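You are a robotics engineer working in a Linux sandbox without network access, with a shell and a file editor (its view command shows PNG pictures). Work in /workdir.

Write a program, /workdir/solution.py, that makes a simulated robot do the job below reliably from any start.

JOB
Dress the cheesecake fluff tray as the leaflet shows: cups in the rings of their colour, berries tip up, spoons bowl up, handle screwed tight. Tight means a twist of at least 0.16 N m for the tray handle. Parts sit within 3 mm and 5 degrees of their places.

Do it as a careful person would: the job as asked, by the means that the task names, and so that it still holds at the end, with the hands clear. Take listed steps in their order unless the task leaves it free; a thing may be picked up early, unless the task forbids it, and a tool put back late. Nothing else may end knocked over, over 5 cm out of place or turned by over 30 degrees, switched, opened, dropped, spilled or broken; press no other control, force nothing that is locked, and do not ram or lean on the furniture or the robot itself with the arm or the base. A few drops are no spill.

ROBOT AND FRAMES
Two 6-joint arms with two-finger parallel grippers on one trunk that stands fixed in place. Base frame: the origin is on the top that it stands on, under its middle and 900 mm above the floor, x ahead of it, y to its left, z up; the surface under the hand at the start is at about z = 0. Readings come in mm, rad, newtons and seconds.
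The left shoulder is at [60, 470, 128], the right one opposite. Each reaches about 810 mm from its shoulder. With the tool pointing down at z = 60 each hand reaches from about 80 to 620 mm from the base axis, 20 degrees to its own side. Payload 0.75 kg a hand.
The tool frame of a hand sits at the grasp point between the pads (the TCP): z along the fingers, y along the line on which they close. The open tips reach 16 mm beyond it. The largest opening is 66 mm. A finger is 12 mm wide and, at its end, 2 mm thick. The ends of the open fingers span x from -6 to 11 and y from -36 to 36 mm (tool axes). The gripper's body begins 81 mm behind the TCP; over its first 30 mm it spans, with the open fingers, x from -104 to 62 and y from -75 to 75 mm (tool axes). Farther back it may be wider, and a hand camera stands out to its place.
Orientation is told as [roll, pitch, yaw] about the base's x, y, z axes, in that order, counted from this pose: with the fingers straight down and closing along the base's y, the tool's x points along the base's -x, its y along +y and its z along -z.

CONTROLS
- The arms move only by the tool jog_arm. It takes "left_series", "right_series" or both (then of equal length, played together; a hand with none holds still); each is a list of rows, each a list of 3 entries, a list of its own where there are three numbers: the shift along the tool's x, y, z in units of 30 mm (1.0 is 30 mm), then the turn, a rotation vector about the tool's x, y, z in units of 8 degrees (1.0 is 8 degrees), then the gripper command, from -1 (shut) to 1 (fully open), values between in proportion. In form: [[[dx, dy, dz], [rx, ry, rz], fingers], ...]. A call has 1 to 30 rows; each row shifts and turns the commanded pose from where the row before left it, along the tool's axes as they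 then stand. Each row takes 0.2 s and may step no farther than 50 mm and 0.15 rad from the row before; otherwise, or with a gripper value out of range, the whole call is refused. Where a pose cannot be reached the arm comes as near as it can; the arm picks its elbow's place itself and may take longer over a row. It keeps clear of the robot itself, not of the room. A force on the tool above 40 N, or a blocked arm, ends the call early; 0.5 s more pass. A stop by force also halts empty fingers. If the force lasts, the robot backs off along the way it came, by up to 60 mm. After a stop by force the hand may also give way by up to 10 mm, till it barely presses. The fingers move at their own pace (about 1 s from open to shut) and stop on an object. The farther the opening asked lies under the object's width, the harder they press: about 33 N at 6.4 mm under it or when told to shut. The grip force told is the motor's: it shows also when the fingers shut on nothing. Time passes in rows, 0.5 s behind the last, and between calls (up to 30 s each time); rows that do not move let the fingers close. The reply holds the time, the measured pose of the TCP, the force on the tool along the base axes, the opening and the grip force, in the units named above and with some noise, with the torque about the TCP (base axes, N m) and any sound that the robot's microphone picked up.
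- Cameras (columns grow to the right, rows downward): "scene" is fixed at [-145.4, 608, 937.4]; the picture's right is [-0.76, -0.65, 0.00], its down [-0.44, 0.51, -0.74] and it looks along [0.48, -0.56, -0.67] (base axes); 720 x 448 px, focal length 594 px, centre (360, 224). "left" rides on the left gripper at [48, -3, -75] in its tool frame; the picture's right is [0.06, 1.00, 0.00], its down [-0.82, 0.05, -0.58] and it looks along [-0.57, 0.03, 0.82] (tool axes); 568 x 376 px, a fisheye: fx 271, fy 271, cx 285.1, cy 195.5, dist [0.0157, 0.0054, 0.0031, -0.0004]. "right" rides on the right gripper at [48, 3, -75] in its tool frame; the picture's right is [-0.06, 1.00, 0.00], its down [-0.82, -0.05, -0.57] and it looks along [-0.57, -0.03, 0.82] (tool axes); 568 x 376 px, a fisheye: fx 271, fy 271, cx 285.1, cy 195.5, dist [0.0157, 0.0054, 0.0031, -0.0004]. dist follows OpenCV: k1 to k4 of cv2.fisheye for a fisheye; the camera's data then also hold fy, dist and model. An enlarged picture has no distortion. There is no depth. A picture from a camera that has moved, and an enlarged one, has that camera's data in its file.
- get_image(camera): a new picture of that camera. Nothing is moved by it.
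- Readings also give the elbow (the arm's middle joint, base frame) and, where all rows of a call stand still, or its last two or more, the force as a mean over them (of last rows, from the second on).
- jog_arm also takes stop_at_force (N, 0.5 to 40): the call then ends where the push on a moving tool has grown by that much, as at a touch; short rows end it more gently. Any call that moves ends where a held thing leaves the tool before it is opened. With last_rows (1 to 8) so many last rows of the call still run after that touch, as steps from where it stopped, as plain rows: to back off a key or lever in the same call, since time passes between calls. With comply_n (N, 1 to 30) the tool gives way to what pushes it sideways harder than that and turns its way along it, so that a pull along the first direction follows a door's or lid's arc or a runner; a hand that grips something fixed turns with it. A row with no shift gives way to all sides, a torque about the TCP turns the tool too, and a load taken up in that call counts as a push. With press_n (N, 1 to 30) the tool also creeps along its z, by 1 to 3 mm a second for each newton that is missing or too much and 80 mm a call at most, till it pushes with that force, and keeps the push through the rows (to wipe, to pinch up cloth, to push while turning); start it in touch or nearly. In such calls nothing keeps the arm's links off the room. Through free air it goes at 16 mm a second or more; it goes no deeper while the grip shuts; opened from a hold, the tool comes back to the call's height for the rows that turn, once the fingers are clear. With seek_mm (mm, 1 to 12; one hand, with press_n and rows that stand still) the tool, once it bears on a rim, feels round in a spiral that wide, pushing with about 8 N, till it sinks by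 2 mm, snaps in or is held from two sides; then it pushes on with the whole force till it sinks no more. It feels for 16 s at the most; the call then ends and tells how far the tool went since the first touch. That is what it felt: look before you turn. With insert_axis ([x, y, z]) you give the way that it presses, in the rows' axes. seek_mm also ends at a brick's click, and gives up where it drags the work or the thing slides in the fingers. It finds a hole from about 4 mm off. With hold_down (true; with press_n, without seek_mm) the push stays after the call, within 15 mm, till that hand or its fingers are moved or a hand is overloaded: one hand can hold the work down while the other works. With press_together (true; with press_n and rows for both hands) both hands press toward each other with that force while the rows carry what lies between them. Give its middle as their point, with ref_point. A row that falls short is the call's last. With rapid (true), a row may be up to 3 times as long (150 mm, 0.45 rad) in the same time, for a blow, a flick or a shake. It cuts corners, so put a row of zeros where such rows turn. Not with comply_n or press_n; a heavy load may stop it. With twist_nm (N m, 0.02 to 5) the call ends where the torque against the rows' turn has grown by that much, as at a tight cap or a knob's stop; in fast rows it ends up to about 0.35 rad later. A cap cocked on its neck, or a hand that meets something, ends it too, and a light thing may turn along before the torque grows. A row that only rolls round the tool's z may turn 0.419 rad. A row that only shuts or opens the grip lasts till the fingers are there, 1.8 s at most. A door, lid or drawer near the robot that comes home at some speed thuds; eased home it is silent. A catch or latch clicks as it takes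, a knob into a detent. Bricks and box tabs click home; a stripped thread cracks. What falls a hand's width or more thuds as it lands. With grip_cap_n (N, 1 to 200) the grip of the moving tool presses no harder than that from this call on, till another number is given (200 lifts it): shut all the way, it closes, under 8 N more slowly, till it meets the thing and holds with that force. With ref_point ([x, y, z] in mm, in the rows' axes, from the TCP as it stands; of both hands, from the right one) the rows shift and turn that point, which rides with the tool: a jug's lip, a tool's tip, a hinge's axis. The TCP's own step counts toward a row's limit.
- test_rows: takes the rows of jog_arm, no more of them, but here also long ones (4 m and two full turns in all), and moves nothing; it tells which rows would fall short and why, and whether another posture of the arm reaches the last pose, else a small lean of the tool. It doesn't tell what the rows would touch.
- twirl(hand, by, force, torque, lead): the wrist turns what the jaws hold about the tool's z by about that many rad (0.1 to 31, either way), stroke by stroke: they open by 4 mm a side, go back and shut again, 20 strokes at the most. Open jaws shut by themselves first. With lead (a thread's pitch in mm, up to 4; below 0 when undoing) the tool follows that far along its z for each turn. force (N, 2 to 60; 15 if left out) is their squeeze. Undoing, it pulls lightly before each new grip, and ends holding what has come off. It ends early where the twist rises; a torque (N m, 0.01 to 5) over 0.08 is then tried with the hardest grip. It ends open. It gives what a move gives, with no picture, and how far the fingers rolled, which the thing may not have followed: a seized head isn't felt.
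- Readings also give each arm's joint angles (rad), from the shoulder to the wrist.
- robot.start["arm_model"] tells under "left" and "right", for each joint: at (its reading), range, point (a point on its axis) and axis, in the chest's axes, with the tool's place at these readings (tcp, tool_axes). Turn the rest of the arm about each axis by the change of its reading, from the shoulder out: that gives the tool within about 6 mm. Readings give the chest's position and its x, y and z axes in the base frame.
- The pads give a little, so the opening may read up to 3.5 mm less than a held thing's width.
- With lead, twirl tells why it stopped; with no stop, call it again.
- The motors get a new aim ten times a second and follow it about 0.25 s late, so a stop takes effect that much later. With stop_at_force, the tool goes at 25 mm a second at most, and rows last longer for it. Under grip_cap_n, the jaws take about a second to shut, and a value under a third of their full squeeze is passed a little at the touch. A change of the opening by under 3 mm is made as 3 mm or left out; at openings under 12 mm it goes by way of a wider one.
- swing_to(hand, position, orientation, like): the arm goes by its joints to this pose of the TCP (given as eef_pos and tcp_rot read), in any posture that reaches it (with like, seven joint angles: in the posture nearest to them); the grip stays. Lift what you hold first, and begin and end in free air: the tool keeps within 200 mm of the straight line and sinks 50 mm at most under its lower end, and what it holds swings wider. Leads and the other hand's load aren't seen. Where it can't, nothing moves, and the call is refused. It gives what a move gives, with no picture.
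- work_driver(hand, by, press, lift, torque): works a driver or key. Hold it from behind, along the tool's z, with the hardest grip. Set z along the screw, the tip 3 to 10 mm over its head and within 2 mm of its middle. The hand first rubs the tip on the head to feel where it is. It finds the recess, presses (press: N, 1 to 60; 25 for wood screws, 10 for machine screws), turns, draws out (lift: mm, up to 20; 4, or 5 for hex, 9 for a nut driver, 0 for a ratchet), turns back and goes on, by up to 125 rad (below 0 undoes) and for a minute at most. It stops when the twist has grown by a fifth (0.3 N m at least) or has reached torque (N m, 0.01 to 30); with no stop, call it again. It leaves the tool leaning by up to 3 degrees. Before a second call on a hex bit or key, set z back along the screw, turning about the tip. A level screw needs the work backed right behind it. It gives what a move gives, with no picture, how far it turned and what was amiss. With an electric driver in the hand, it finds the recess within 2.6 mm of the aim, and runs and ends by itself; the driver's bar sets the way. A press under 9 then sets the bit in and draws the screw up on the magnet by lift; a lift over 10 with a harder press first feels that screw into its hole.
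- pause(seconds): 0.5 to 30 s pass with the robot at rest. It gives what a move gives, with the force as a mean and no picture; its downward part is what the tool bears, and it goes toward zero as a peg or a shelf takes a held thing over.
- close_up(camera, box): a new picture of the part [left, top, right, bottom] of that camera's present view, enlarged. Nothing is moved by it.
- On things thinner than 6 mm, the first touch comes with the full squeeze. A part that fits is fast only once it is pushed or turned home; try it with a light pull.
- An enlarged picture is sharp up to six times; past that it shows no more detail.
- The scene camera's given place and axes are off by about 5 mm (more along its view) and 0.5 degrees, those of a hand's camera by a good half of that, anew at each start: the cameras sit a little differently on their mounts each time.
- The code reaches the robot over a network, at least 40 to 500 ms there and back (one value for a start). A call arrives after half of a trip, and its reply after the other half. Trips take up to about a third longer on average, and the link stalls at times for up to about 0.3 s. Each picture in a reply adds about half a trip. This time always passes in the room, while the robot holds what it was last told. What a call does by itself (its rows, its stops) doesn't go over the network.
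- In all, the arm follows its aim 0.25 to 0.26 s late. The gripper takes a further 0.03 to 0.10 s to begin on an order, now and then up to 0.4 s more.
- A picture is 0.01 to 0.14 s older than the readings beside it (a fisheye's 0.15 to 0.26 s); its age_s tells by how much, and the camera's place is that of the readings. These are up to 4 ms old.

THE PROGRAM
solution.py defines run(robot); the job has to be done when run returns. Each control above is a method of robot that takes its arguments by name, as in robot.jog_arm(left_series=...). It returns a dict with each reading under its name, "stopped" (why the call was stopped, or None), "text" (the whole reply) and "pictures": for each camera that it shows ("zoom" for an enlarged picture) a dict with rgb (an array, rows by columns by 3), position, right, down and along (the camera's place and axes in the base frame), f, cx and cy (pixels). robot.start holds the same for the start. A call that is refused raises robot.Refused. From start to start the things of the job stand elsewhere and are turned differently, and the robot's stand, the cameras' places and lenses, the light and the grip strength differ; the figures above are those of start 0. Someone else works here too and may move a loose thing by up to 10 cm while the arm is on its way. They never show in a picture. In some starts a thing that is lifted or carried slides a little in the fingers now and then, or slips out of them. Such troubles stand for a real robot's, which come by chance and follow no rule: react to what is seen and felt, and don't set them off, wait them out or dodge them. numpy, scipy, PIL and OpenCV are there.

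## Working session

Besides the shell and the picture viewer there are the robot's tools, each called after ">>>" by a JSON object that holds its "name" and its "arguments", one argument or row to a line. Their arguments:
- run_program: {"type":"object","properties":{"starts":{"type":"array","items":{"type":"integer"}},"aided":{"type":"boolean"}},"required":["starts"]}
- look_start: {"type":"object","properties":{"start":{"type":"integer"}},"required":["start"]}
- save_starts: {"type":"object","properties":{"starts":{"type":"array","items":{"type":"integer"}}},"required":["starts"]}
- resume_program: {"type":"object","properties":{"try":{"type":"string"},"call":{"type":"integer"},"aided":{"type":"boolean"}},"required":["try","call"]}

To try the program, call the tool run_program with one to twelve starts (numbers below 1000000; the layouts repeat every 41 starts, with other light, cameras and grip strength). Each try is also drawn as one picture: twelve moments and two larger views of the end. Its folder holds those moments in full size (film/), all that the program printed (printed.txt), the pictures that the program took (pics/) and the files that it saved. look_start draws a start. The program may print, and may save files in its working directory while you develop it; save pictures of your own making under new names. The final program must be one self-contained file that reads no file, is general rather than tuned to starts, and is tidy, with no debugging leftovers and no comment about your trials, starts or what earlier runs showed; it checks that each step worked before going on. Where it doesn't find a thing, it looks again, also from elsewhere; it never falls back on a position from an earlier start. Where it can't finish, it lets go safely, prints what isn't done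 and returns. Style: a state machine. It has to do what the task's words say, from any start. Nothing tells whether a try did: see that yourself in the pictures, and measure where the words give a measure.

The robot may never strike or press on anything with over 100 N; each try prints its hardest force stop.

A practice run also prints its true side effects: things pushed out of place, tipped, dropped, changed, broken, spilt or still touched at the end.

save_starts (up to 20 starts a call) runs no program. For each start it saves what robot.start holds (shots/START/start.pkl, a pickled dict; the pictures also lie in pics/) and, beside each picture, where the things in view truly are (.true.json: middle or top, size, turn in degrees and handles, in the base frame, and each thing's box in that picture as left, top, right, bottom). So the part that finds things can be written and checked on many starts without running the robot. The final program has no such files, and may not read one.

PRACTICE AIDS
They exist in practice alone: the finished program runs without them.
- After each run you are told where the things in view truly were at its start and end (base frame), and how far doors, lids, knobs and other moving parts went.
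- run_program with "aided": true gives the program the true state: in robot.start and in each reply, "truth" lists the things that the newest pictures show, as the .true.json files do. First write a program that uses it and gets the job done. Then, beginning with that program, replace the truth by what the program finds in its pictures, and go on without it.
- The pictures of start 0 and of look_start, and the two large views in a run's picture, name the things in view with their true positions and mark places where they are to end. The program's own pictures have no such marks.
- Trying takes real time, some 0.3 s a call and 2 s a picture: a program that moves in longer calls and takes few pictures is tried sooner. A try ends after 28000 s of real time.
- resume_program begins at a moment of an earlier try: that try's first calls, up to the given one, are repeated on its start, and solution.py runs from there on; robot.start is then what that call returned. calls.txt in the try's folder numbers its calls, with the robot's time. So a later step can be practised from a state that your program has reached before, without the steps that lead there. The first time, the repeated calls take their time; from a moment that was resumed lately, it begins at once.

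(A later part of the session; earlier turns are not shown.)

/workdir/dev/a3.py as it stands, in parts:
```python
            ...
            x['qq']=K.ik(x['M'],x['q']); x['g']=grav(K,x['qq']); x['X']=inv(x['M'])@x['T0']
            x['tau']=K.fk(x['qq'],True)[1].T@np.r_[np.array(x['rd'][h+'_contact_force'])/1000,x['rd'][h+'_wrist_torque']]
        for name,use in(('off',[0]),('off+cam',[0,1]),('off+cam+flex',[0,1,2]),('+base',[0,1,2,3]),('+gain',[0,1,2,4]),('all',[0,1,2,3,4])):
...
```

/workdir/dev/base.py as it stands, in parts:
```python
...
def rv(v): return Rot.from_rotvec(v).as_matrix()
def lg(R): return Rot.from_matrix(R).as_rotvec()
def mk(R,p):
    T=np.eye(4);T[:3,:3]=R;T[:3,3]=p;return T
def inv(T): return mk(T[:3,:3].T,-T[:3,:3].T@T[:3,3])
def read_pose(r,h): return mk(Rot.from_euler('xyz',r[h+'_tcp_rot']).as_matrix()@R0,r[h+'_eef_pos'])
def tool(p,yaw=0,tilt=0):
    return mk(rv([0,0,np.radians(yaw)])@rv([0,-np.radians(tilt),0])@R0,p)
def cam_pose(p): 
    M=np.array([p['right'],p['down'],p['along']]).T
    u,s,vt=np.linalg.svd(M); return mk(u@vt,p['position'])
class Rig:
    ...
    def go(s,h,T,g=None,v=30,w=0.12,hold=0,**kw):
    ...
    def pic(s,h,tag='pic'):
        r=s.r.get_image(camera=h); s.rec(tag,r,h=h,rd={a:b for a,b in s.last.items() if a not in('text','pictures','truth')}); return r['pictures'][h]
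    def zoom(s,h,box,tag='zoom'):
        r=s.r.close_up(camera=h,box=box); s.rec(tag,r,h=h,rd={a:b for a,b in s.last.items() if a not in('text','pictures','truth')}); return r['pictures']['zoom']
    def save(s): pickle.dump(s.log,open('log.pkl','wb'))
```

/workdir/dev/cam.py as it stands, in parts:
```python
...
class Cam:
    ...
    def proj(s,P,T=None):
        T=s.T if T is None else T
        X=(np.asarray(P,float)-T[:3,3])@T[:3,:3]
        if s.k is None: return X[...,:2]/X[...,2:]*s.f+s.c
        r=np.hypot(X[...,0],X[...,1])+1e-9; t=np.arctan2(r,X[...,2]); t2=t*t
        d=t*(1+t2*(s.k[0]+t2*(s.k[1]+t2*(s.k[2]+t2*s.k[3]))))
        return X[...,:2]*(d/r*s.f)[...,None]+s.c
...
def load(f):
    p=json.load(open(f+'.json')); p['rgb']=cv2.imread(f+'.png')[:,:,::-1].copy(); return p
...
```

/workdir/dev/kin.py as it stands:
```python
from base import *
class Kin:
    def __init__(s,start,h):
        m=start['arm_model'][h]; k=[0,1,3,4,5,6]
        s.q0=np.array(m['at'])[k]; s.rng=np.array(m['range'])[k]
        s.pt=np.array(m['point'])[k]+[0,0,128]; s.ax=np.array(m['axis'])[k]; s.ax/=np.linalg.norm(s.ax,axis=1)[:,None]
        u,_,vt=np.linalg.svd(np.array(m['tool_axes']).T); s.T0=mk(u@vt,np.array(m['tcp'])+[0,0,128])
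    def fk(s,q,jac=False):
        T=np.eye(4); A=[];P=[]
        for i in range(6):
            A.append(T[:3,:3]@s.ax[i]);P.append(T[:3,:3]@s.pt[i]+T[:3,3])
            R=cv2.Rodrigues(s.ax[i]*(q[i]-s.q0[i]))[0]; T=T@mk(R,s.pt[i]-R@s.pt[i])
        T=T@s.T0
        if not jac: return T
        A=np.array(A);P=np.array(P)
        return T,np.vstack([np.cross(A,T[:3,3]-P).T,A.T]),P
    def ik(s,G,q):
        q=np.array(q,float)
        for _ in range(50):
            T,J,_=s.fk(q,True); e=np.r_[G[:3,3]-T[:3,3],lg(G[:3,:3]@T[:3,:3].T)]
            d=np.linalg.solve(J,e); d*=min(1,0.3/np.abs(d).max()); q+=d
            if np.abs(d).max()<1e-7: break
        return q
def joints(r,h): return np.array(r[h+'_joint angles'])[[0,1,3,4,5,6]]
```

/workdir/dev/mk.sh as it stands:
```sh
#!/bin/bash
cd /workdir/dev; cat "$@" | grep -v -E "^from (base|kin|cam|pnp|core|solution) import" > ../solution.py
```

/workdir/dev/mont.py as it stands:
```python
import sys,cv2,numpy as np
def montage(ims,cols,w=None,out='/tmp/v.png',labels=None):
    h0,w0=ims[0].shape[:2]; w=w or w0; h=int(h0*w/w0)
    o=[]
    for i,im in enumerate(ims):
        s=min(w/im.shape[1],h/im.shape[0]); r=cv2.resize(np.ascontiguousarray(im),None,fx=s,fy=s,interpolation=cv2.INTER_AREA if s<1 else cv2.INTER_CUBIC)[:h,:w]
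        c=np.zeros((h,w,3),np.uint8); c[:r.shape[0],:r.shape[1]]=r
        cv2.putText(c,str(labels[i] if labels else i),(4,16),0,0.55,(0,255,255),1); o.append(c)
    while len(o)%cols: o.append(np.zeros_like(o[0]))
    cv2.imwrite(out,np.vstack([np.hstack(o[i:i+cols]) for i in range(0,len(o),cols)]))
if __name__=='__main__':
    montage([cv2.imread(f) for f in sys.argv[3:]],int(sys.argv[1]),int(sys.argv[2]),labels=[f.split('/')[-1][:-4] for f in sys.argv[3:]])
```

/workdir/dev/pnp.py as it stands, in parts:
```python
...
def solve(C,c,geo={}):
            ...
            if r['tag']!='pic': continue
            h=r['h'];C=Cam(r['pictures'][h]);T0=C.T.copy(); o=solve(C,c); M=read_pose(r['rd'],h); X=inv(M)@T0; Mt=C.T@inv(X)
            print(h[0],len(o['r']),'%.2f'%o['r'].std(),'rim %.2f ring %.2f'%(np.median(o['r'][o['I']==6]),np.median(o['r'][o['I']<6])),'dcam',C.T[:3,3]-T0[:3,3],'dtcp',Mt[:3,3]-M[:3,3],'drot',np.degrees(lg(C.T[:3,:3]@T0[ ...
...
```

>>> {"name": "run_program", "arguments": {
  "starts": [0]
}}

```text
start 0: the program ran to its end; ended at 74 s after 64 calls; force stops 0; side effects: none; picture: runs/007_start0/film.png
truly, at the start (base frame, mm): round serving tray middle [325.0, -10.0, 87.0], turned -90.0 degrees; vanilla fluff cup middle [430.0, 310.0, 98.0], turned -90.0 degrees; strawberry fluff cup middle [335.0, 205.0, 98.0], turned -90.0 degrees; cocoa fluff cup middle [240.0, 310.0, 98.0], turned -90.0 degrees; vanilla fluff cup middle [240.0, 205.0, 98.0], turned -90.0 degrees; strawberry fluff cup middle [335.0, 310.0, 98.0], turned -90.0 degrees; cocoa fluff cup middle [430.0, 205.0, 98.0], turned -90.0 degrees; tasting spoon middle [435.0, -194.0, 116.0], turned -90.0 degrees; tasting spoon middle [435.0, -228.0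, 116.0], turned -90.0 degrees; tasting spoon middle [435.0, -262.0, 116.0], turned -90.0 degrees; tasting spoon middle [435.0, -296.0, 116.0], turned -90.0 degrees; tasting spoon middle [435.0, -330.0, 116.0], turned -90.0 degrees; tasting spoon middle [435.0, -364.0, 116.0], turned -90.0 degrees; garnish berry middle [345.0, -211.0, 81.0], turned -90.0 degrees; garnish berry middle [345.0, -272.0, 81.0], turned -20.0 degrees; garnish berry middle [345.0, -334.0, 81.0], turned 50.0 degrees
truly, at the end (base frame, mm): round serving tray middle [325.0, -10.0, 87.0], turned -90.0 degrees; vanilla fluff cup middle [430.0, 310.0, 98.0], turned -90.0 degrees; strawberry fluff cup middle [335.0, 205.0, 98.0], turned -90.0 degrees; cocoa fluff cup middle [240.0, 310.0, 98.0], turned -90.0 degrees; vanilla fluff cup middle [240.0, 205.0, 98.0], turned -90.0 degrees; strawberry fluff cup middle [335.0, 310.0, 98.0], turned -90.0 degrees; cocoa fluff cup middle [430.0, 205.0, 98.0], turned -90.0 degrees; tasting spoon middle [435.0, -194.0, 116.0], turned -90.0 degrees; tasting spoon middle [435.0, -228.0, 116.0], turned -90.0 degrees; tasting spoon middle [435.0, -262.0, 116.0], turned -90.0 degrees; tasting spoon middle [435.0, -296.0, 116.0], turned -90.0 degrees; tasting spoon middle [435.0, -330.0, 116.0], turned -90.0 degrees; tasting spoon middle [435.0, -364.0, 116.0], turned -90.0 degrees; garnish berry middle [345.0, -211.0, 81.0], turned -90.0 degrees; garnish berry middle [345.0, -272.0, 81.0], turned -20.0 degrees; garnish berry middle [345.0, -334.0, 81.0], turned 50.0 degrees
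[  0.         -37.87247238 122.91836246]
[298.9, -80.6, 249.5] 65.9 [0.756, 0.204, 0.0, 1.372, 0.646, 1.456, -1.429]
[299.3, -80.5, 249.9] 0.0 [0.754, 0.204, 0.0, 1.372, 0.648, 1.456, -1.431]
[3.78724724e+01 1.27222187e-14 3.29183625e+01]
[300.4, -80.1, 249.7] 65.9 [0.754, 0.206, 0.0, 1.37, 0.649, 1.456, 0.134]
[299.9, -80.2, 249.9] 0.0 [0.752, 0.206, 0.0, 1.37, 0.651, 1.457, 0.134]
```

```bash
cd /workdir/dev; cat > a4.py <<'E'
from pnp import *
from mont import montage
np.set_printoptions(precision=1,suppress=True,linewidth=200)
L=pickle.load(open('../runs/007_start0/log.pkl','rb')); h='right';K=Kin(L[0],h); q0=None; n=0
for r in L:
    if r['tag']=='step':
        q=K.ik(read_pose(r,h),joints(r,h))
        if q0 is None:q0=q
        n+=1
        if n%2==0 or n>50: print('t %.1f'%r['time'],'moved',(q-q0)*1000,'lag',(r['qc']-q)*1000,r[h+'_contact_force'])
ims=[]
for r in L:
    if r['tag']=='grip':
        C=Cam(r['pictures']['zoom']); M=read_pose(r['rd'],h); k=len(ims)//2
        u=np.arange(-125,125,0.35);v=np.arange(-190,40,0.35);U,V=np.meshgrid(u,v)
        P=np.stack([0*U,U,V],-1) if k==0 else np.stack([U,0*U,V],-1)
        uv=C.proj(P@M[:3,:3].T+M[:3,3]).astype(np.float32)
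        im=cv2.remap(C.rgb,uv[...,0],uv[...,1],cv2.INTER_LINEAR)[:,:,::-1]; im=(255*(im/255)**0.55).astype(np.uint8).copy()
        for a in range(-120,121,20):
            x=int((a+125)/.35); cv2.line(im,(x,im.shape[0]-8),(x,im.shape[0]),(0,255,0)); cv2.putText(im,str(a),(x-10,im.shape[0]-10),0,.4,(0,255,0))
        for a in range(-180,40,20):
            y=int((a+190)/.35); cv2.line(im,(0,y),(8,y),(0,255,0)); cv2.putText(im,str(a),(10,y+4),0,.4,(0,255,0))
        ims.append(im)
montage(ims,2)
E
python3 a4.py
```

```text
t 5.8 moved [0.5 0.7 6.2 4.7 0.3 0.8] lag [ 0.7 11.5  1.3  2.8 -0.2 -1. ] [-0.6, 0.2, 2.9]
t 7.4 moved [ 2.  11.   8.2  9.4  2.3  3.4] lag [3.3 9.3 5.3 2.1 1.8 0.4] [0.9, 0.2, 1.7]
t 9.0 moved [ 9.7 21.4 13.2  7.5  7.8 13. ] lag [-0.4  6.9  6.3  8.   0.4 -5.2] [0.1, -1.4, 1.3]
t 10.6 moved [12.1 28.8 17.6 15.9 11.2 14.1] lag [ 1.2  7.5  7.9  3.6  0.9 -2.2] [0.2, 0.8, 2.3]
t 12.2 moved [17.4 36.8 22.2 15.4 14.3 19.2] lag [-0.2  7.4  9.2  8.1  1.8 -3.4] [1.2, -0.5, 2.4]
t 13.8 moved [19.4 41.6 35.1 25.1 13.9 20.2] lag [ 1.9 10.6  2.4  2.4  6.2 -0.4] [0.1, 0.3, 3.8]
t 15.4 moved [25.2 51.  37.3 23.5 22.1 26.6] lag [ 0.1  9.3  6.2  8.   2.  -2.8] [0.7, 0.1, 2.5]
t 17.0 moved [26.2 53.2 36.4 19.6 25.6 29.4] lag [-4.9 -1.   1.1  7.9 -5.5 -9.6] [-2.8, -3.5, -2.1]
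t 18.6 moved [23.  51.7 37.2 17.9 21.5 23.2] lag [-5.7 -7.5 -5.7  5.6 -5.3 -7.4] [0.1, -0.4, -1.1]
t 20.2 moved [16.2 51.8 30.3 20.  16.6 14.9] lag [ -3.  -15.6  -4.8  -0.5  -4.5  -3.1] [-2.3, -2.0, -4.0]
t 21.8 moved [10.3 51.3 25.2 18.9 13.4  7.9] lag [ -1.  -23.   -5.7  -3.4  -5.2  -0.1] [-0.6, 0.1, -3.5]
t 23.6 moved [ 9.6 45.1 19.9  6.5  8.3  7.4] lag [ -4.4 -24.9  -6.4   5.   -4.2  -3.6] [0.0, 1.8, -2.2]
t 25.2 moved [ 5.4 39.2 11.8  5.1  7.3  5.2] lag [ -4.1 -26.9  -4.3   2.4  -7.2  -5.4] [-0.9, 0.9, -3.4]
t 26.8 moved [ 1.  31.3  7.1  3.3  3.9  2.2] lag [ -3.7 -27.   -5.6   0.2  -7.7  -6.4] [-0.1, 1.2, -3.2]
t 28.4 moved [-2.7 22.2 -0.2 -4.8  0.8 -2.5] lag [ -4.1 -25.9  -4.3   4.3  -8.7  -5.7] [1.9, 2.2, -1.6]
t 30.0 moved [-8.8 15.1 -5.1 -5.8 -7.3 -8.2] lag [ -1.9 -26.8  -5.4   1.3  -4.6  -4. ] [-0.3, 1.6, -4.1]
t 31.6 moved [ -9.1  12.   -4.3  -4.5  -8.1 -10.8] lag [  2.4 -15.8  -0.2   4.    0.2   2.6] [0.1, 1.7, -1.7]
t 33.2 moved [-5.7 11.9 -1.3 -3.1 -5.9 -8.5] lag [ 3.  -7.7  2.8  6.5  2.   4.3] [2.9, 4.2, 2.6]
t 34.8 moved [-2.6 12.3  4.2  3.4  0.6 -6.2] lag [ 3.8 -0.1  3.3  4.1 -0.5  6. ] [1.3, -0.9, 1.2]
t 36.4 moved [ 3.4 13.  12.4  6.3  1.   1.4] lag [1.9 7.2 1.1 5.2 3.2 2.4] [1.6, 2.0, 3.9]
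t 38.0 moved [ 7.4 18.3 18.2 10.2  6.   5.9] lag [1.8 9.9 1.3 5.3 2.2 1.9] [1.0, 0.8, 4.6]
t 39.7 moved [13.3 30.7 19.8 13.1 10.9 13.6] lag [-0.   5.5  5.7  6.4  1.2 -1.8] [-1.3, -2.1, 0.3]
t 41.5 moved [17.3 37.6 25.5 19.8 14.5 17. ] lag [-0.1  6.6  6.   3.7  1.6 -1.2] [0.5, -0.9, 1.2]
t 43.1 moved [22.9 43.8 31.4 19.2 16.3 20.6] lag [-1.6  8.5  6.1  8.3  3.8 -0.8] [0.7, 1.1, 1.3]
t 44.7 moved [22.9 52.6 39.4 27.2 21.7 20.9] lag [2.3 7.6 4.1 4.3 2.5 2.9] [-0.7, -1.1, 0.6]
t 48.3 moved [26.5 53.6 41.6 25.9 22.2 24.8] lag [-1.2  6.6  1.9  5.6  1.9 -1. ] [0.6, 0.4, 1.8]
t 51.9 moved [26.4 54.4 42.6 25.9 22.5 24.8] lag [-1.1  5.8  0.9  5.6  1.6 -1. ] [0.5, -0.4, 1.3]
t 55.5 moved [27.  55.4 43.3 25.6 22.7 25.5] lag [-1.8  4.9  0.2  5.9  1.4 -1.7] [-2.0, -1.3, 1.2]
t 59.1 moved [27.1 56.1 43.5 25.6 22.8 25.5] lag [-1.8  4.1 -0.   5.9  1.3 -1.7] [-1.4, -0.7, -0.5]
```

View /tmp/v.png

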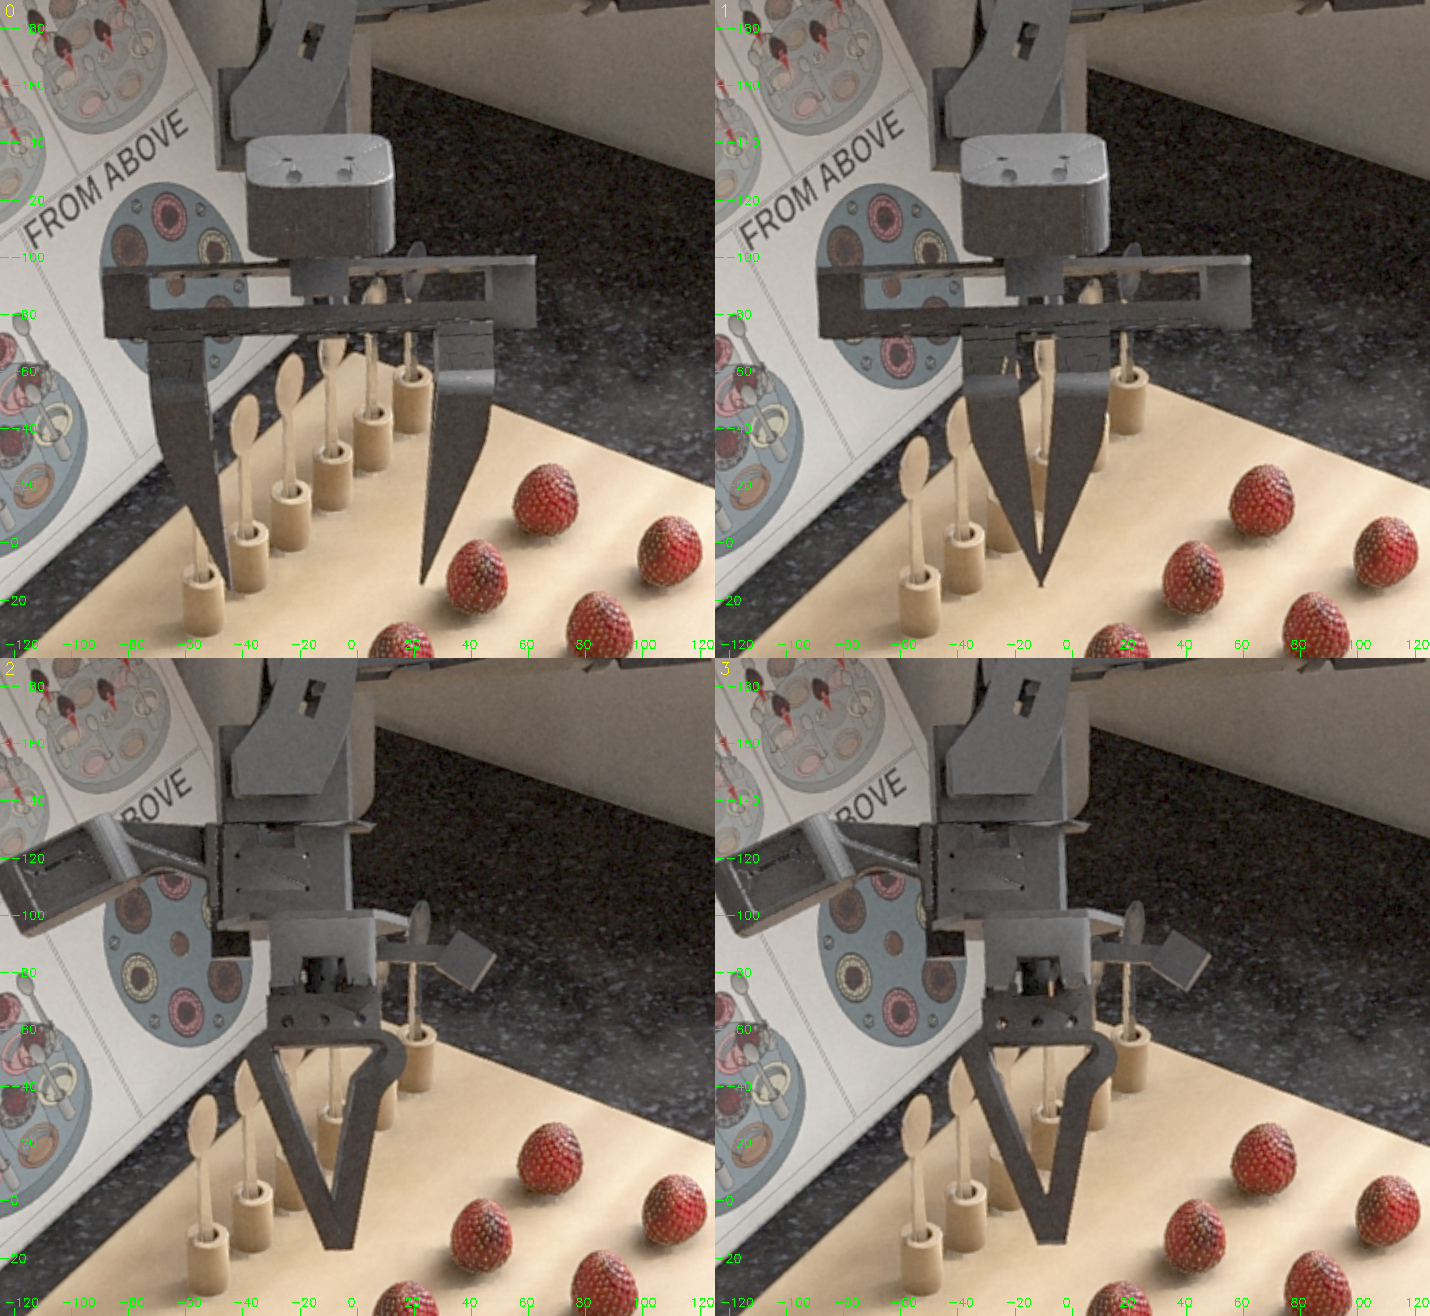

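```bash
cd /workdir/dev; cat > e3.py <<'E'
def zbox(g,h,P,half,tag):
    """close-up around base point P"""
    X=g.X[h]; T=read_pose(g.last,h)@X; p=dict(g.r.start['pictures'][h]); C=Cam(p,T); uv=C.proj(np.array(P,float))
    uv=np.clip(uv,half,[568-half,376-half])
    return g.zoom(h,[int(uv[0]-half),int(uv[1]-half),int(uv[0]+half),int(uv[1]+half)],tag)
def run(robot):
    g=Rig(robot); g.X={h:inv(read_pose(robot.start,h))@cam_pose(robot.start['pictures'][h]) for h in('left','right')}
    c=np.array(robot.start['truth'][0]['centre']); dy=c[1]+10
    for h,sg in(('right',-1),('left',1)):
        o='left' if h=='right' else 'right'
        g.go(o,tool([330,-sg*400,300]))
        for az,tilt,back,z in [(0,0,0,250),(90,0,40,220),(55,15,60,220),(90,30,50,200),(30,30,40,200),(55,45,20,190),(140,0,0,220),(200,-25,0,240),(120,0,20,220),(55,20,70,260)]:
            a=-sg*az
            d=np.array([np.cos(np.radians(a)),np.sin(np.radians(a)),0])
            p=np.array([c[0]-20,c[1]+sg*50,z])-d*back
            g.go(h,tool(p,a,tilt),hold=2); g.pic(h)
        g.go(h,tool([c[0]-30,c[1]+sg*50,200],-sg*20,0),hold=2)
        for gg in(1,0,-0.7):
            g.go(h,g.cmd[h],g=gg,hold=8); g.zoom(h,[165,100,405,340],'finger')
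        g.go(h,tool([330,sg*300,300]),g=1)
        if h=='right':
            g.go(h,tool([400,-280+dy,200],0,25),hold=2); g.pic(h,'obj'); zbox(g,h,[435,-262+dy,120],70,'obj')
            g.go(h,tool([390,-280+dy,150],0,35),hold=2); g.pic(h,'obj'); zbox(g,h,[435,-262+dy,120],110,'obj');zbox(g,h,[345,-272+dy,80],50,'obj')
            g.go(h,tool([390,-330+dy,240],0,35))
            g.go(h,tool([435,-420+dy,240],90,45))
            g.go(h,tool([435,-400+dy,165],90,45),hold=2); g.pic(h,'obj'); zbox(g,h,[435,-364+dy,120],130,'obj')
            g.go(h,tool([415,-400+dy,165],70,45),hold=2); g.pic(h,'obj'); zbox(g,h,[435,-364+dy,120],130,'obj')
            g.go(h,tool([380,-420+dy,220],90,45))
            g.go(h,tool([345,-400+dy,110],90,45),hold=2); g.pic(h,'obj'); zbox(g,h,[345,-334+dy,80],50,'obj')
            g.go(h,tool([380,-420+dy,220],150,10))
            g.go(h,tool([330,-390+dy,200],180,15),hold=2); g.pic(h,'obj'); zbox(g,h,[220,-390+dy,140],120,'obj')
            g.go(h,tool([330,-390+dy,300],120,10))
            g.go(h,tool([330,-300,300]))
        else:
            g.go(h,tool([430,420+dy,220],-90,45))
            g.go(h,tool([430,370+dy,125],-90,45),hold=2); g.pic(h,'obj'); zbox(g,h,[430,310+dy,100],80,'obj')
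            g.go(h,tool([430,370+dy,220],-90,45))
            g.go(h,tool([335,330+dy,190],-90,0),hold=2); g.pic(h,'obj'); zbox(g,h,[335,310+dy,110],80,'obj')
            g.go(h,tool([335,330+dy,300],-45,0))
    g.save()
E
./mk.sh base.py kin.py cam.py e3.py
```

```text
(no output)
```

>>> {"name": "run_program", "arguments": {
  "starts": [0],
  "aided": true
}}

```text
start 0: the program ran to its end; ended at 130 s after 92 calls; force stops 0; side effects: none; picture: runs/008_start0/film.png
truly, at the start (base frame, mm): round serving tray middle [325.0, -10.0, 87.0], turned -90.0 degrees; vanilla fluff cup middle [430.0, 310.0, 98.0], turned -90.0 degrees; strawberry fluff cup middle [335.0, 205.0, 98.0], turned -90.0 degrees; cocoa fluff cup middle [240.0, 310.0, 98.0], turned -90.0 degrees; vanilla fluff cup middle [240.0, 205.0, 98.0], turned -90.0 degrees; strawberry fluff cup middle [335.0, 310.0, 98.0], turned -90.0 degrees; cocoa fluff cup middle [430.0, 205.0, 98.0], turned -90.0 degrees; tasting spoon middle [435.0, -194.0, 116.0], turned -90.0 degrees; tasting spoon middle [435.0, -228.0, 116.0], turned -90.0 degrees; tasting spoon middle [435.0, -262.0, 116.0], turned -90.0 degrees; tasting spoon middle [435.0, -296.0, 116.0], turned -90.0 degrees; tasting spoon middle [435.0, -330.0, 116.0], turned -90.0 degrees; tasting spoon middle [435.0, -364.0, 116.0], turned -90.0 degrees; garnish berry middle [345.0, -211.0, 81.0], turned -90.0 degrees; garnish berry middle [345.0, -272.0, 81.0], turned -20.0 degrees; garnish berry middle [345.0, -334.0, 81.0], turned 50.0 degrees
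truly, at the end (base frame, mm): round serving tray middle [325.0, -10.0, 87.0], turned -90.0 degrees; vanilla fluff cup middle [430.0, 310.0, 98.0], turned -90.0 degrees; strawberry fluff cup middle [335.0, 205.0, 98.0], turned -90.0 degrees; cocoa fluff cup middle [240.0, 310.0, 98.0], turned -90.0 degrees; vanilla fluff cup middle [240.0, 205.0, 98.0], turned -90.0 degrees; strawberry fluff cup middle [335.0, 310.0, 98.0], turned -90.0 degrees; cocoa fluff cup middle [430.0, 205.0, 98.0], turned -90.0 degrees; tasting spoon middle [435.0, -194.0, 116.0], turned -90.0 degrees; tasting spoon middle [435.0, -228.0, 116.0], turned -90.0 degrees; tasting spoon middle [435.0, -262.0, 116.0], turned -90.0 degrees; tasting spoon middle [435.0, -296.0, 116.0], turned -90.0 degrees; tasting spoon middle [435.0, -330.0, 116.0], turned -90.0 degrees; tasting spoon middle [435.0, -364.0, 116.0], turned -90.0 degrees; garnish berry middle [345.0, -211.0, 81.0], turned -90.0 degrees; garnish berry middle [345.0, -272.0, 81.0], turned -20.0 degrees; garnish berry middle [345.0, -334.0, 81.0], turned 50.0 degrees
```

```bash
cd /workdir/dev; python3 pnp.py 008_start0 >/dev/null; cat > a5.py <<'E'
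from pnp import *
from mont import montage
L=pickle.load(open('../runs/008_start0/log.pkl','rb'))
ims=[cv2.rotate(r['pictures']['zoom']['rgb'][:,:,::-1],cv2.ROTATE_180) for r in L if r['tag'] in('obj','finger') and 'zoom' in r['pictures']]
print(len(ims),[i.shape[:2] for i in ims])
montage([ims[i] for i in (0,2,4,5,6,7,8,9,13,14,3,10)],4,420)
E
python3 a5.py
```

```text
15 [(568, 568), (568, 568), (568, 568), (568, 568), (568, 568), (568, 568), (568, 568), (568, 568), (568, 568), (568, 568), (568, 568), (568, 568), (568, 568), (568, 568), (568, 568)]
```

View /tmp/v.png

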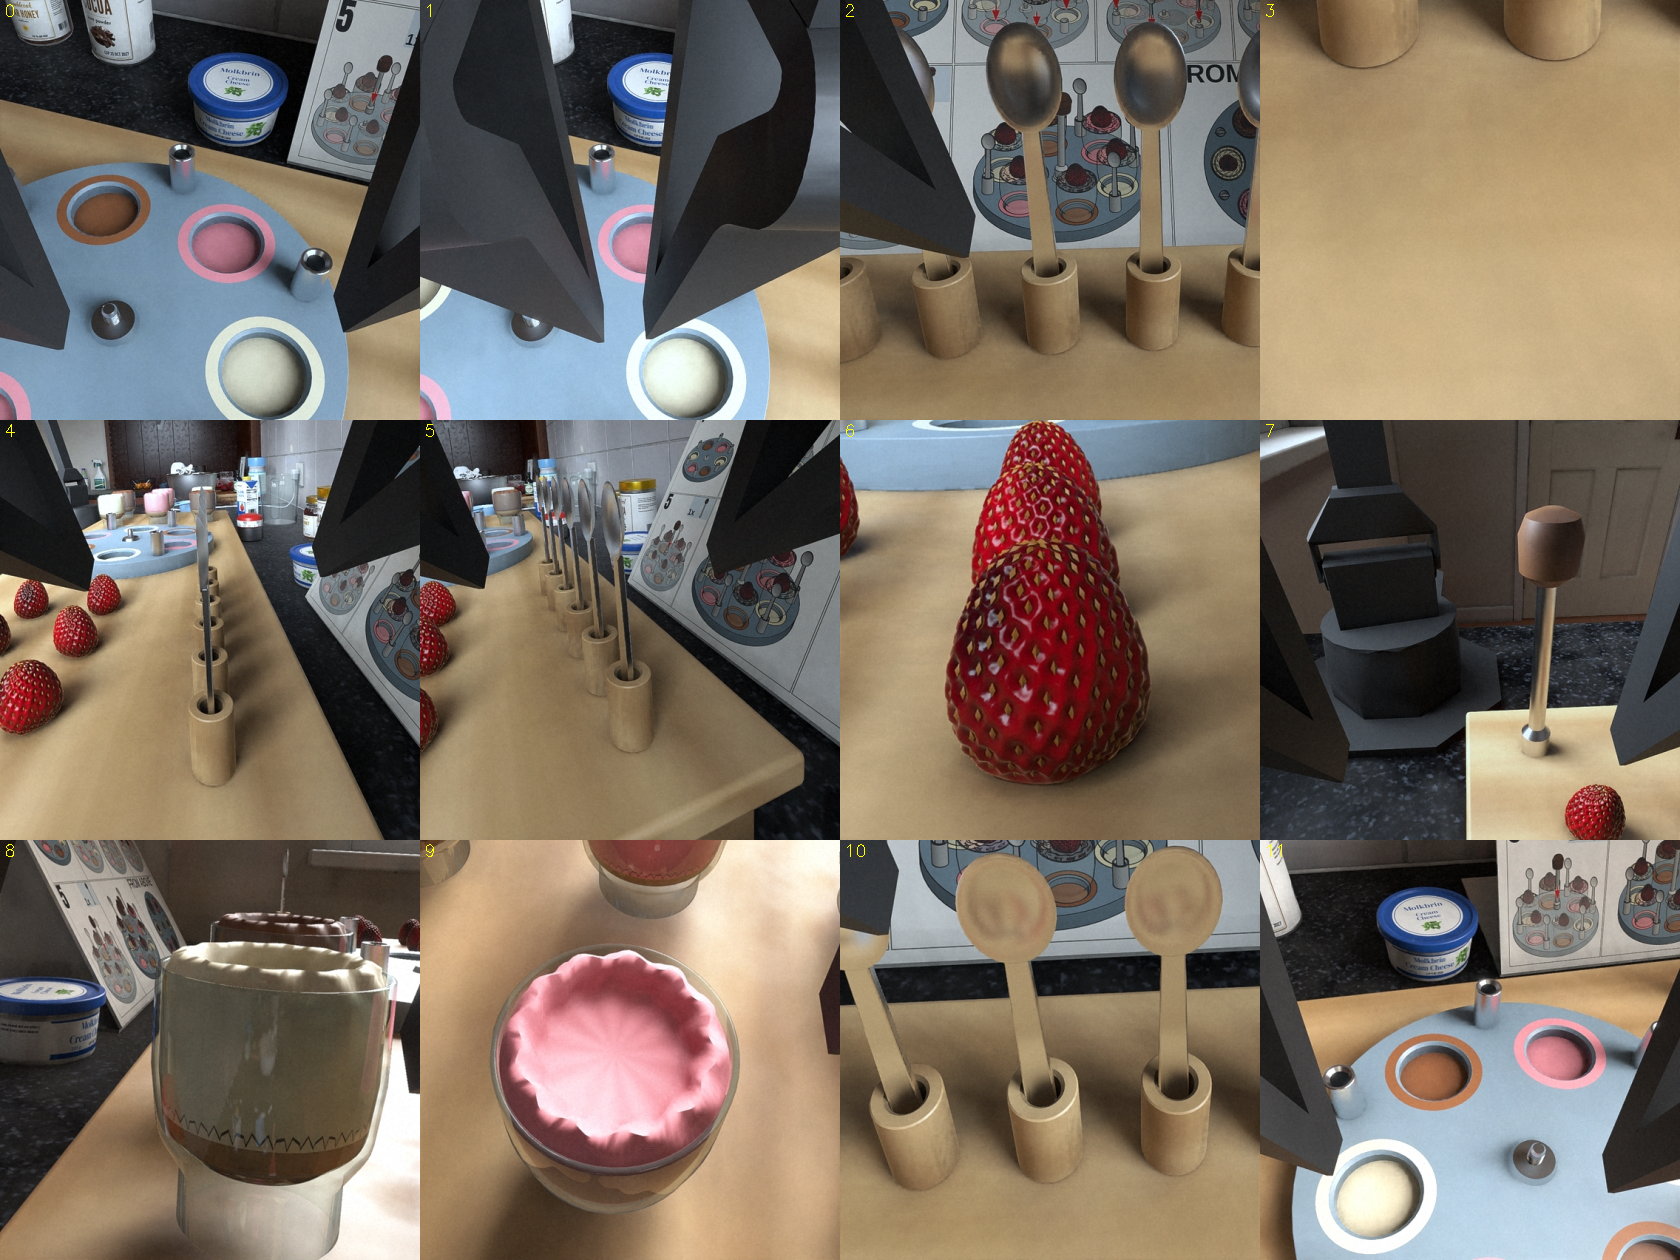

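```bash
cd /workdir/dev; cat > cal.py <<'E'
from pnp import *
def grav(K,q):
    T,J,P=K.fk(q,True); A=J[3:].T
    pts=[(1,0.8,(P[1]+P[2])/2+ (P[2]-P[1])*0.2),(2,0.32,(P[2]+P[3])/2),(3,0.41,(P[3]+P[4])/2),(5,0.8,T[:3,3]-T[:3,2]*125-T[:3,0]*12)]
    t=np.zeros(6)
    for j,m,p in pts:
        for i in range(j+1): t[i]+=A[i]@np.cross((p-P[i])/1000,[0,0,-9.81*m])
    return t
SIG=np.array([[.02,.02,.02,.05,.04,.04],[3,3,3,.006,.006,.006],[1e-4,.004,.006,.01,.01,.01],[4,4,4,.01,.01,.01],[.003]*6])
class Cal:
    def __init__(s,st,h,d,sig=SIG):
        s.K=K=Kin(st,h); s.X=inv(read_pose(st,h))@cam_pose(st['pictures'][h]); s.sig=sig
        for x in d: x['qq']=K.ik(x['T0']@inv(s.X),x['q']); x['g']=grav(K,x['qq'])
        def res(p):
            r=[]
            for x in d:
                E=inv(x['T'])@s.cam(x['qq'],p,x['g']); r.append(np.r_[E[:3,:3]@[0,0,180]+E[:3,3]-[0,0,180],lg(E[:3,:3])*100]/0.2)
            return np.r_[np.ravel(r),p]
        o=least_squares(res,np.zeros(30)); s.p=o.x; s.r=o.fun[:-30].reshape(-1,6)*0.2; s.cov=np.linalg.inv(o.jac.T@o.jac)
    def tool(s,q,p=None,g=None):
        p=(s.p if p is None else p).reshape(5,6)*s.sig; g=grav(s.K,q) if g is None else g
        B=mk(np.eye(3),s.K.pt[1])@mk(rv(p[3,3:]),p[3,:3])@mk(np.eye(3),-s.K.pt[1])
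        return B@s.K.fk(q+p[0]+p[2]*g+p[4]*(q-s.K.q0))
    def mount(s,p=None):
        p=(s.p if p is None else p).reshape(5,6)*s.sig
        return mk(rv(p[1,3:])@s.X[:3,:3],s.X[:3,3]+p[1,:3])
    def cam(s,q,p=None,g=None): return s.tool(q,p,g)@s.mount(p)
    def Cam(s,pic,q):
        q=s.K.ik(cam_pose(pic)@inv(s.X),q); return Cam(pic,s.cam(q))
def side(C,c,zr,half,res=0.15,u=None,gamma=0.8):
    v=np.array([c[0],c[1],0])-C.T[:3,3];v[2]=0;v/=np.linalg.norm(v); u=np.array([v[1],-v[0],0]) if u is None else np.array(u)
    a=np.arange(-half,half,res);z=np.arange(zr[1],zr[0],-res);A,Z=np.meshgrid(a,z)
    uv=C.proj(np.array([c[0],c[1],0])+A[...,None]*u+Z[...,None]*[0,0,1]).astype(np.float32)
    im=cv2.remap(C.rgb,uv[...,0],uv[...,1],cv2.INTER_CUBIC)[:,:,::-1]; im=(255*(im/255)**gamma).astype(np.uint8).copy()
    for t in range(-(half//5*5),half,5):
        x=int((t+half)/res); cv2.line(im,(x,im.shape[0]-8),(x,im.shape[0]),(0,255,0))
        if t%10==0: cv2.putText(im,str(t),(x-10,im.shape[0]-10),0,.4,(0,255,0))
    for t in range(zr[0]//5*5,zr[1],5):
        y=int((zr[1]-t)/res); cv2.line(im,(0,y),(8,y),(0,255,0)); cv2.line(im,(im.shape[1]//2-3,y),(im.shape[1]//2+3,y),(0,255,0))
        if t%10==0: cv2.putText(im,str(t),(10,y+4),0,.4,(0,255,0))
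    return im
def hcat(ims,out='/tmp/v.png'):
    H=max(i.shape[0] for i in ims); cv2.imwrite(out,np.hstack([np.vstack([i,np.zeros((H-i.shape[0],i.shape[1],3),np.uint8)]) for i in ims]))
E
cat > a6.py <<'E'
from cal import *
np.set_printoptions(precision=2,suppress=True,linewidth=200)
st,D=pickle.load(open('pnp_008_start0.pkl','rb')); st,D2=pickle.load(open('pnp_006_start0.pkl','rb'))
L=pickle.load(open('../runs/008_start0/log.pkl','rb'))
cal={h:Cal(st,h,[x for x in D+D2 if x['h']==h]) for h in('left','right')}
for h in cal: print(h,cal[h].r.std(0)); print(cal[h].p.reshape(5,6)*SIG*np.array([[57.3]*6,[1,1,1,57.3,57.3,57.3],[57.3]*6,[1,1,1,57.3,57.3,57.3],[100]*6]))
Z=[cal[r['h']].Cam(r['pictures']['zoom'],joints(r['rd'],r['h'])) for r in L if r['tag'] in('obj','finger') and 'zoom' in r['pictures']]
pickle.dump((cal,Z),open('z8.pkl','wb'))
for i in (4,6,8,9,13): print(i,Z[i].T[:3,3])
hcat([side(Z[4],[435,-262],(55,180),22,u=[0,-1,0]),side(Z[6],[435,-364],(55,180),15),side(Z[8],[345,-334],(55,110),22),side(Z[13],[430,310],(55,145),38),side(Z[9],[215,-395],(55,225),40,res=0.2)])
E
python3 a6.py
```

```text
left [0.19 0.24 0.24 0.18 0.19 0.09]
[[-1.2  -0.24  0.59  4.   -1.89  2.98]
 [-0.63  0.46 -0.08  0.06 -0.06 -0.07]
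 [-0.   -0.03 -0.05 -0.09 -0.33 -0.  ]
 [-6.89  1.83 -1.68  0.35 -0.3   0.3 ]
 [-0.05  0.04 -0.02  0.17  0.08  0.03]]
right [0.13 0.13 0.16 0.11 0.09 0.08]
[[ 0.05  0.15 -0.28  0.08  1.4  -0.84]
 [-0.75 -1.61  2.   -0.13 -0.03 -0.  ]
 [ 0.   -0.    0.13  0.14 -0.31 -0.02]
 [ 7.49 -0.61 -0.95  0.07 -0.05  0.01]
 [-0.06 -0.1   0.08  0.35 -0.02 -0.01]]
4 [ 315.98 -282.48  176.24]
6 [ 437.78 -484.19  184.67]
8 [ 349.08 -482.39  130.68]
9 [ 402.08 -391.52  250.52]
13 [424.88 461.75 153.77]
```

View /tmp/v.png

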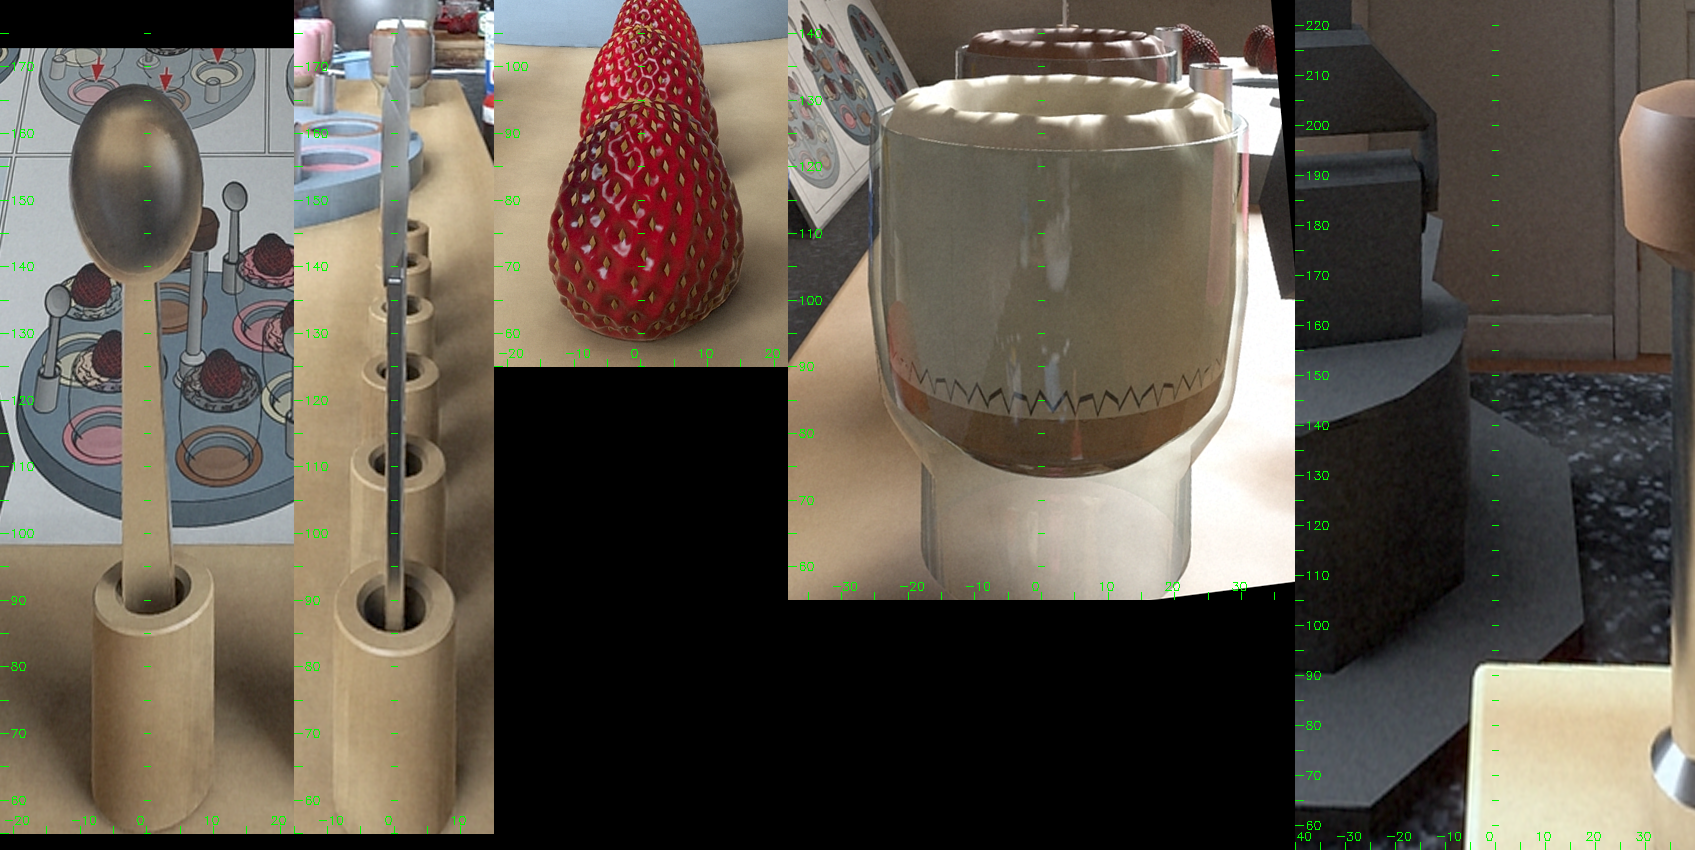

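```bash
cd /workdir/dev; cat > a7.py <<'E'
from cal import *
np.set_printoptions(precision=2,suppress=True,linewidth=200)
cal,Z=pickle.load(open('z8.pkl','rb'))
C=Cam(load('../runs/004_start0/pics/003_zoom')); T0=C.T.copy(); o=solve(C,[325,-10]); print(o['r'].std(),C.T[:3,3]-T0[:3,3])
# bundle for plane geometry from all hand pictures
S=[Cam(load(f'../runs/005_start0/pics/{i:03d}_zoom'),C.T) for i in (10,11,12,13)]
def tri(obs):
    A=0;b=0
    for c,uv in obs:
        d=c.ray(uv);M=np.eye(3)-np.outer(d,d);A=A+M;b=b+M@c.T[:3,3]
    return np.linalg.solve(A,b)
f=lambda x,y:(567-(x-1260)*568/420,567-(y-420)*568/420)
print('collar',tri([(S[0],(300,345)),(Z[9],f(1535,741))]),'knob',tri([(S[0],(353,120)),(Z[9],f(1550,547))]))
p=tri([(S[0],(300,345)),(Z[9],f(1535,741))])
hcat([side(Z[9],p,(55,215),22,res=0.2),side(S[0],p,(55,215),22,res=0.2),side(Z[1],[325,-10],(70,110),20,res=0.08),side(S[3],[325,-10],(70,110),20,res=0.08)],'/tmp/v1.png')
a=cv2.imread('/tmp/v1.png')
def topv(C,c,z,half,res):
    im=C.top(c,z,half,res)[:,:,::-1].copy()
    for t in range(-half,half,1):
        x=int((half-t)/res); n=im.shape[0]//2; L=6 if t%5==0 else 2; cv2.line(im,(x,n-L),(x,n+L),(0,255,0)); cv2.line(im,(n-L,x),(n+L,x),(0,255,0))
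    return im
b=[topv(Z[14],[335,310],126,32,0.16),topv(Z[0],[325,-90],82,32,0.16),topv(Z[0],[325+52,-10-90],110,12,0.06),topv(S[1],[240,205],126,32,0.16)]
print(Z[14].T[:3,3],Z[0].T[:3,3])
b=np.hstack([x[:400,:400] for x in b]); W=max(a.shape[1],b.shape[1]); pad=lambda x:np.hstack([x,np.zeros((x.shape[0],W-x.shape[1],3),np.uint8)])
cv2.imwrite('/tmp/v.png',np.vstack([pad(a),pad(b)]))
E
python3 a7.py
```

```text
0.2652612671598252 [-5.12  3.22 -3.59]
collar [ 219.34 -355.55   68.73] knob [ 219.91 -355.73  192.72]
[326.56 373.9  258.5 ] [255.01 -80.16 274.1 ]
```

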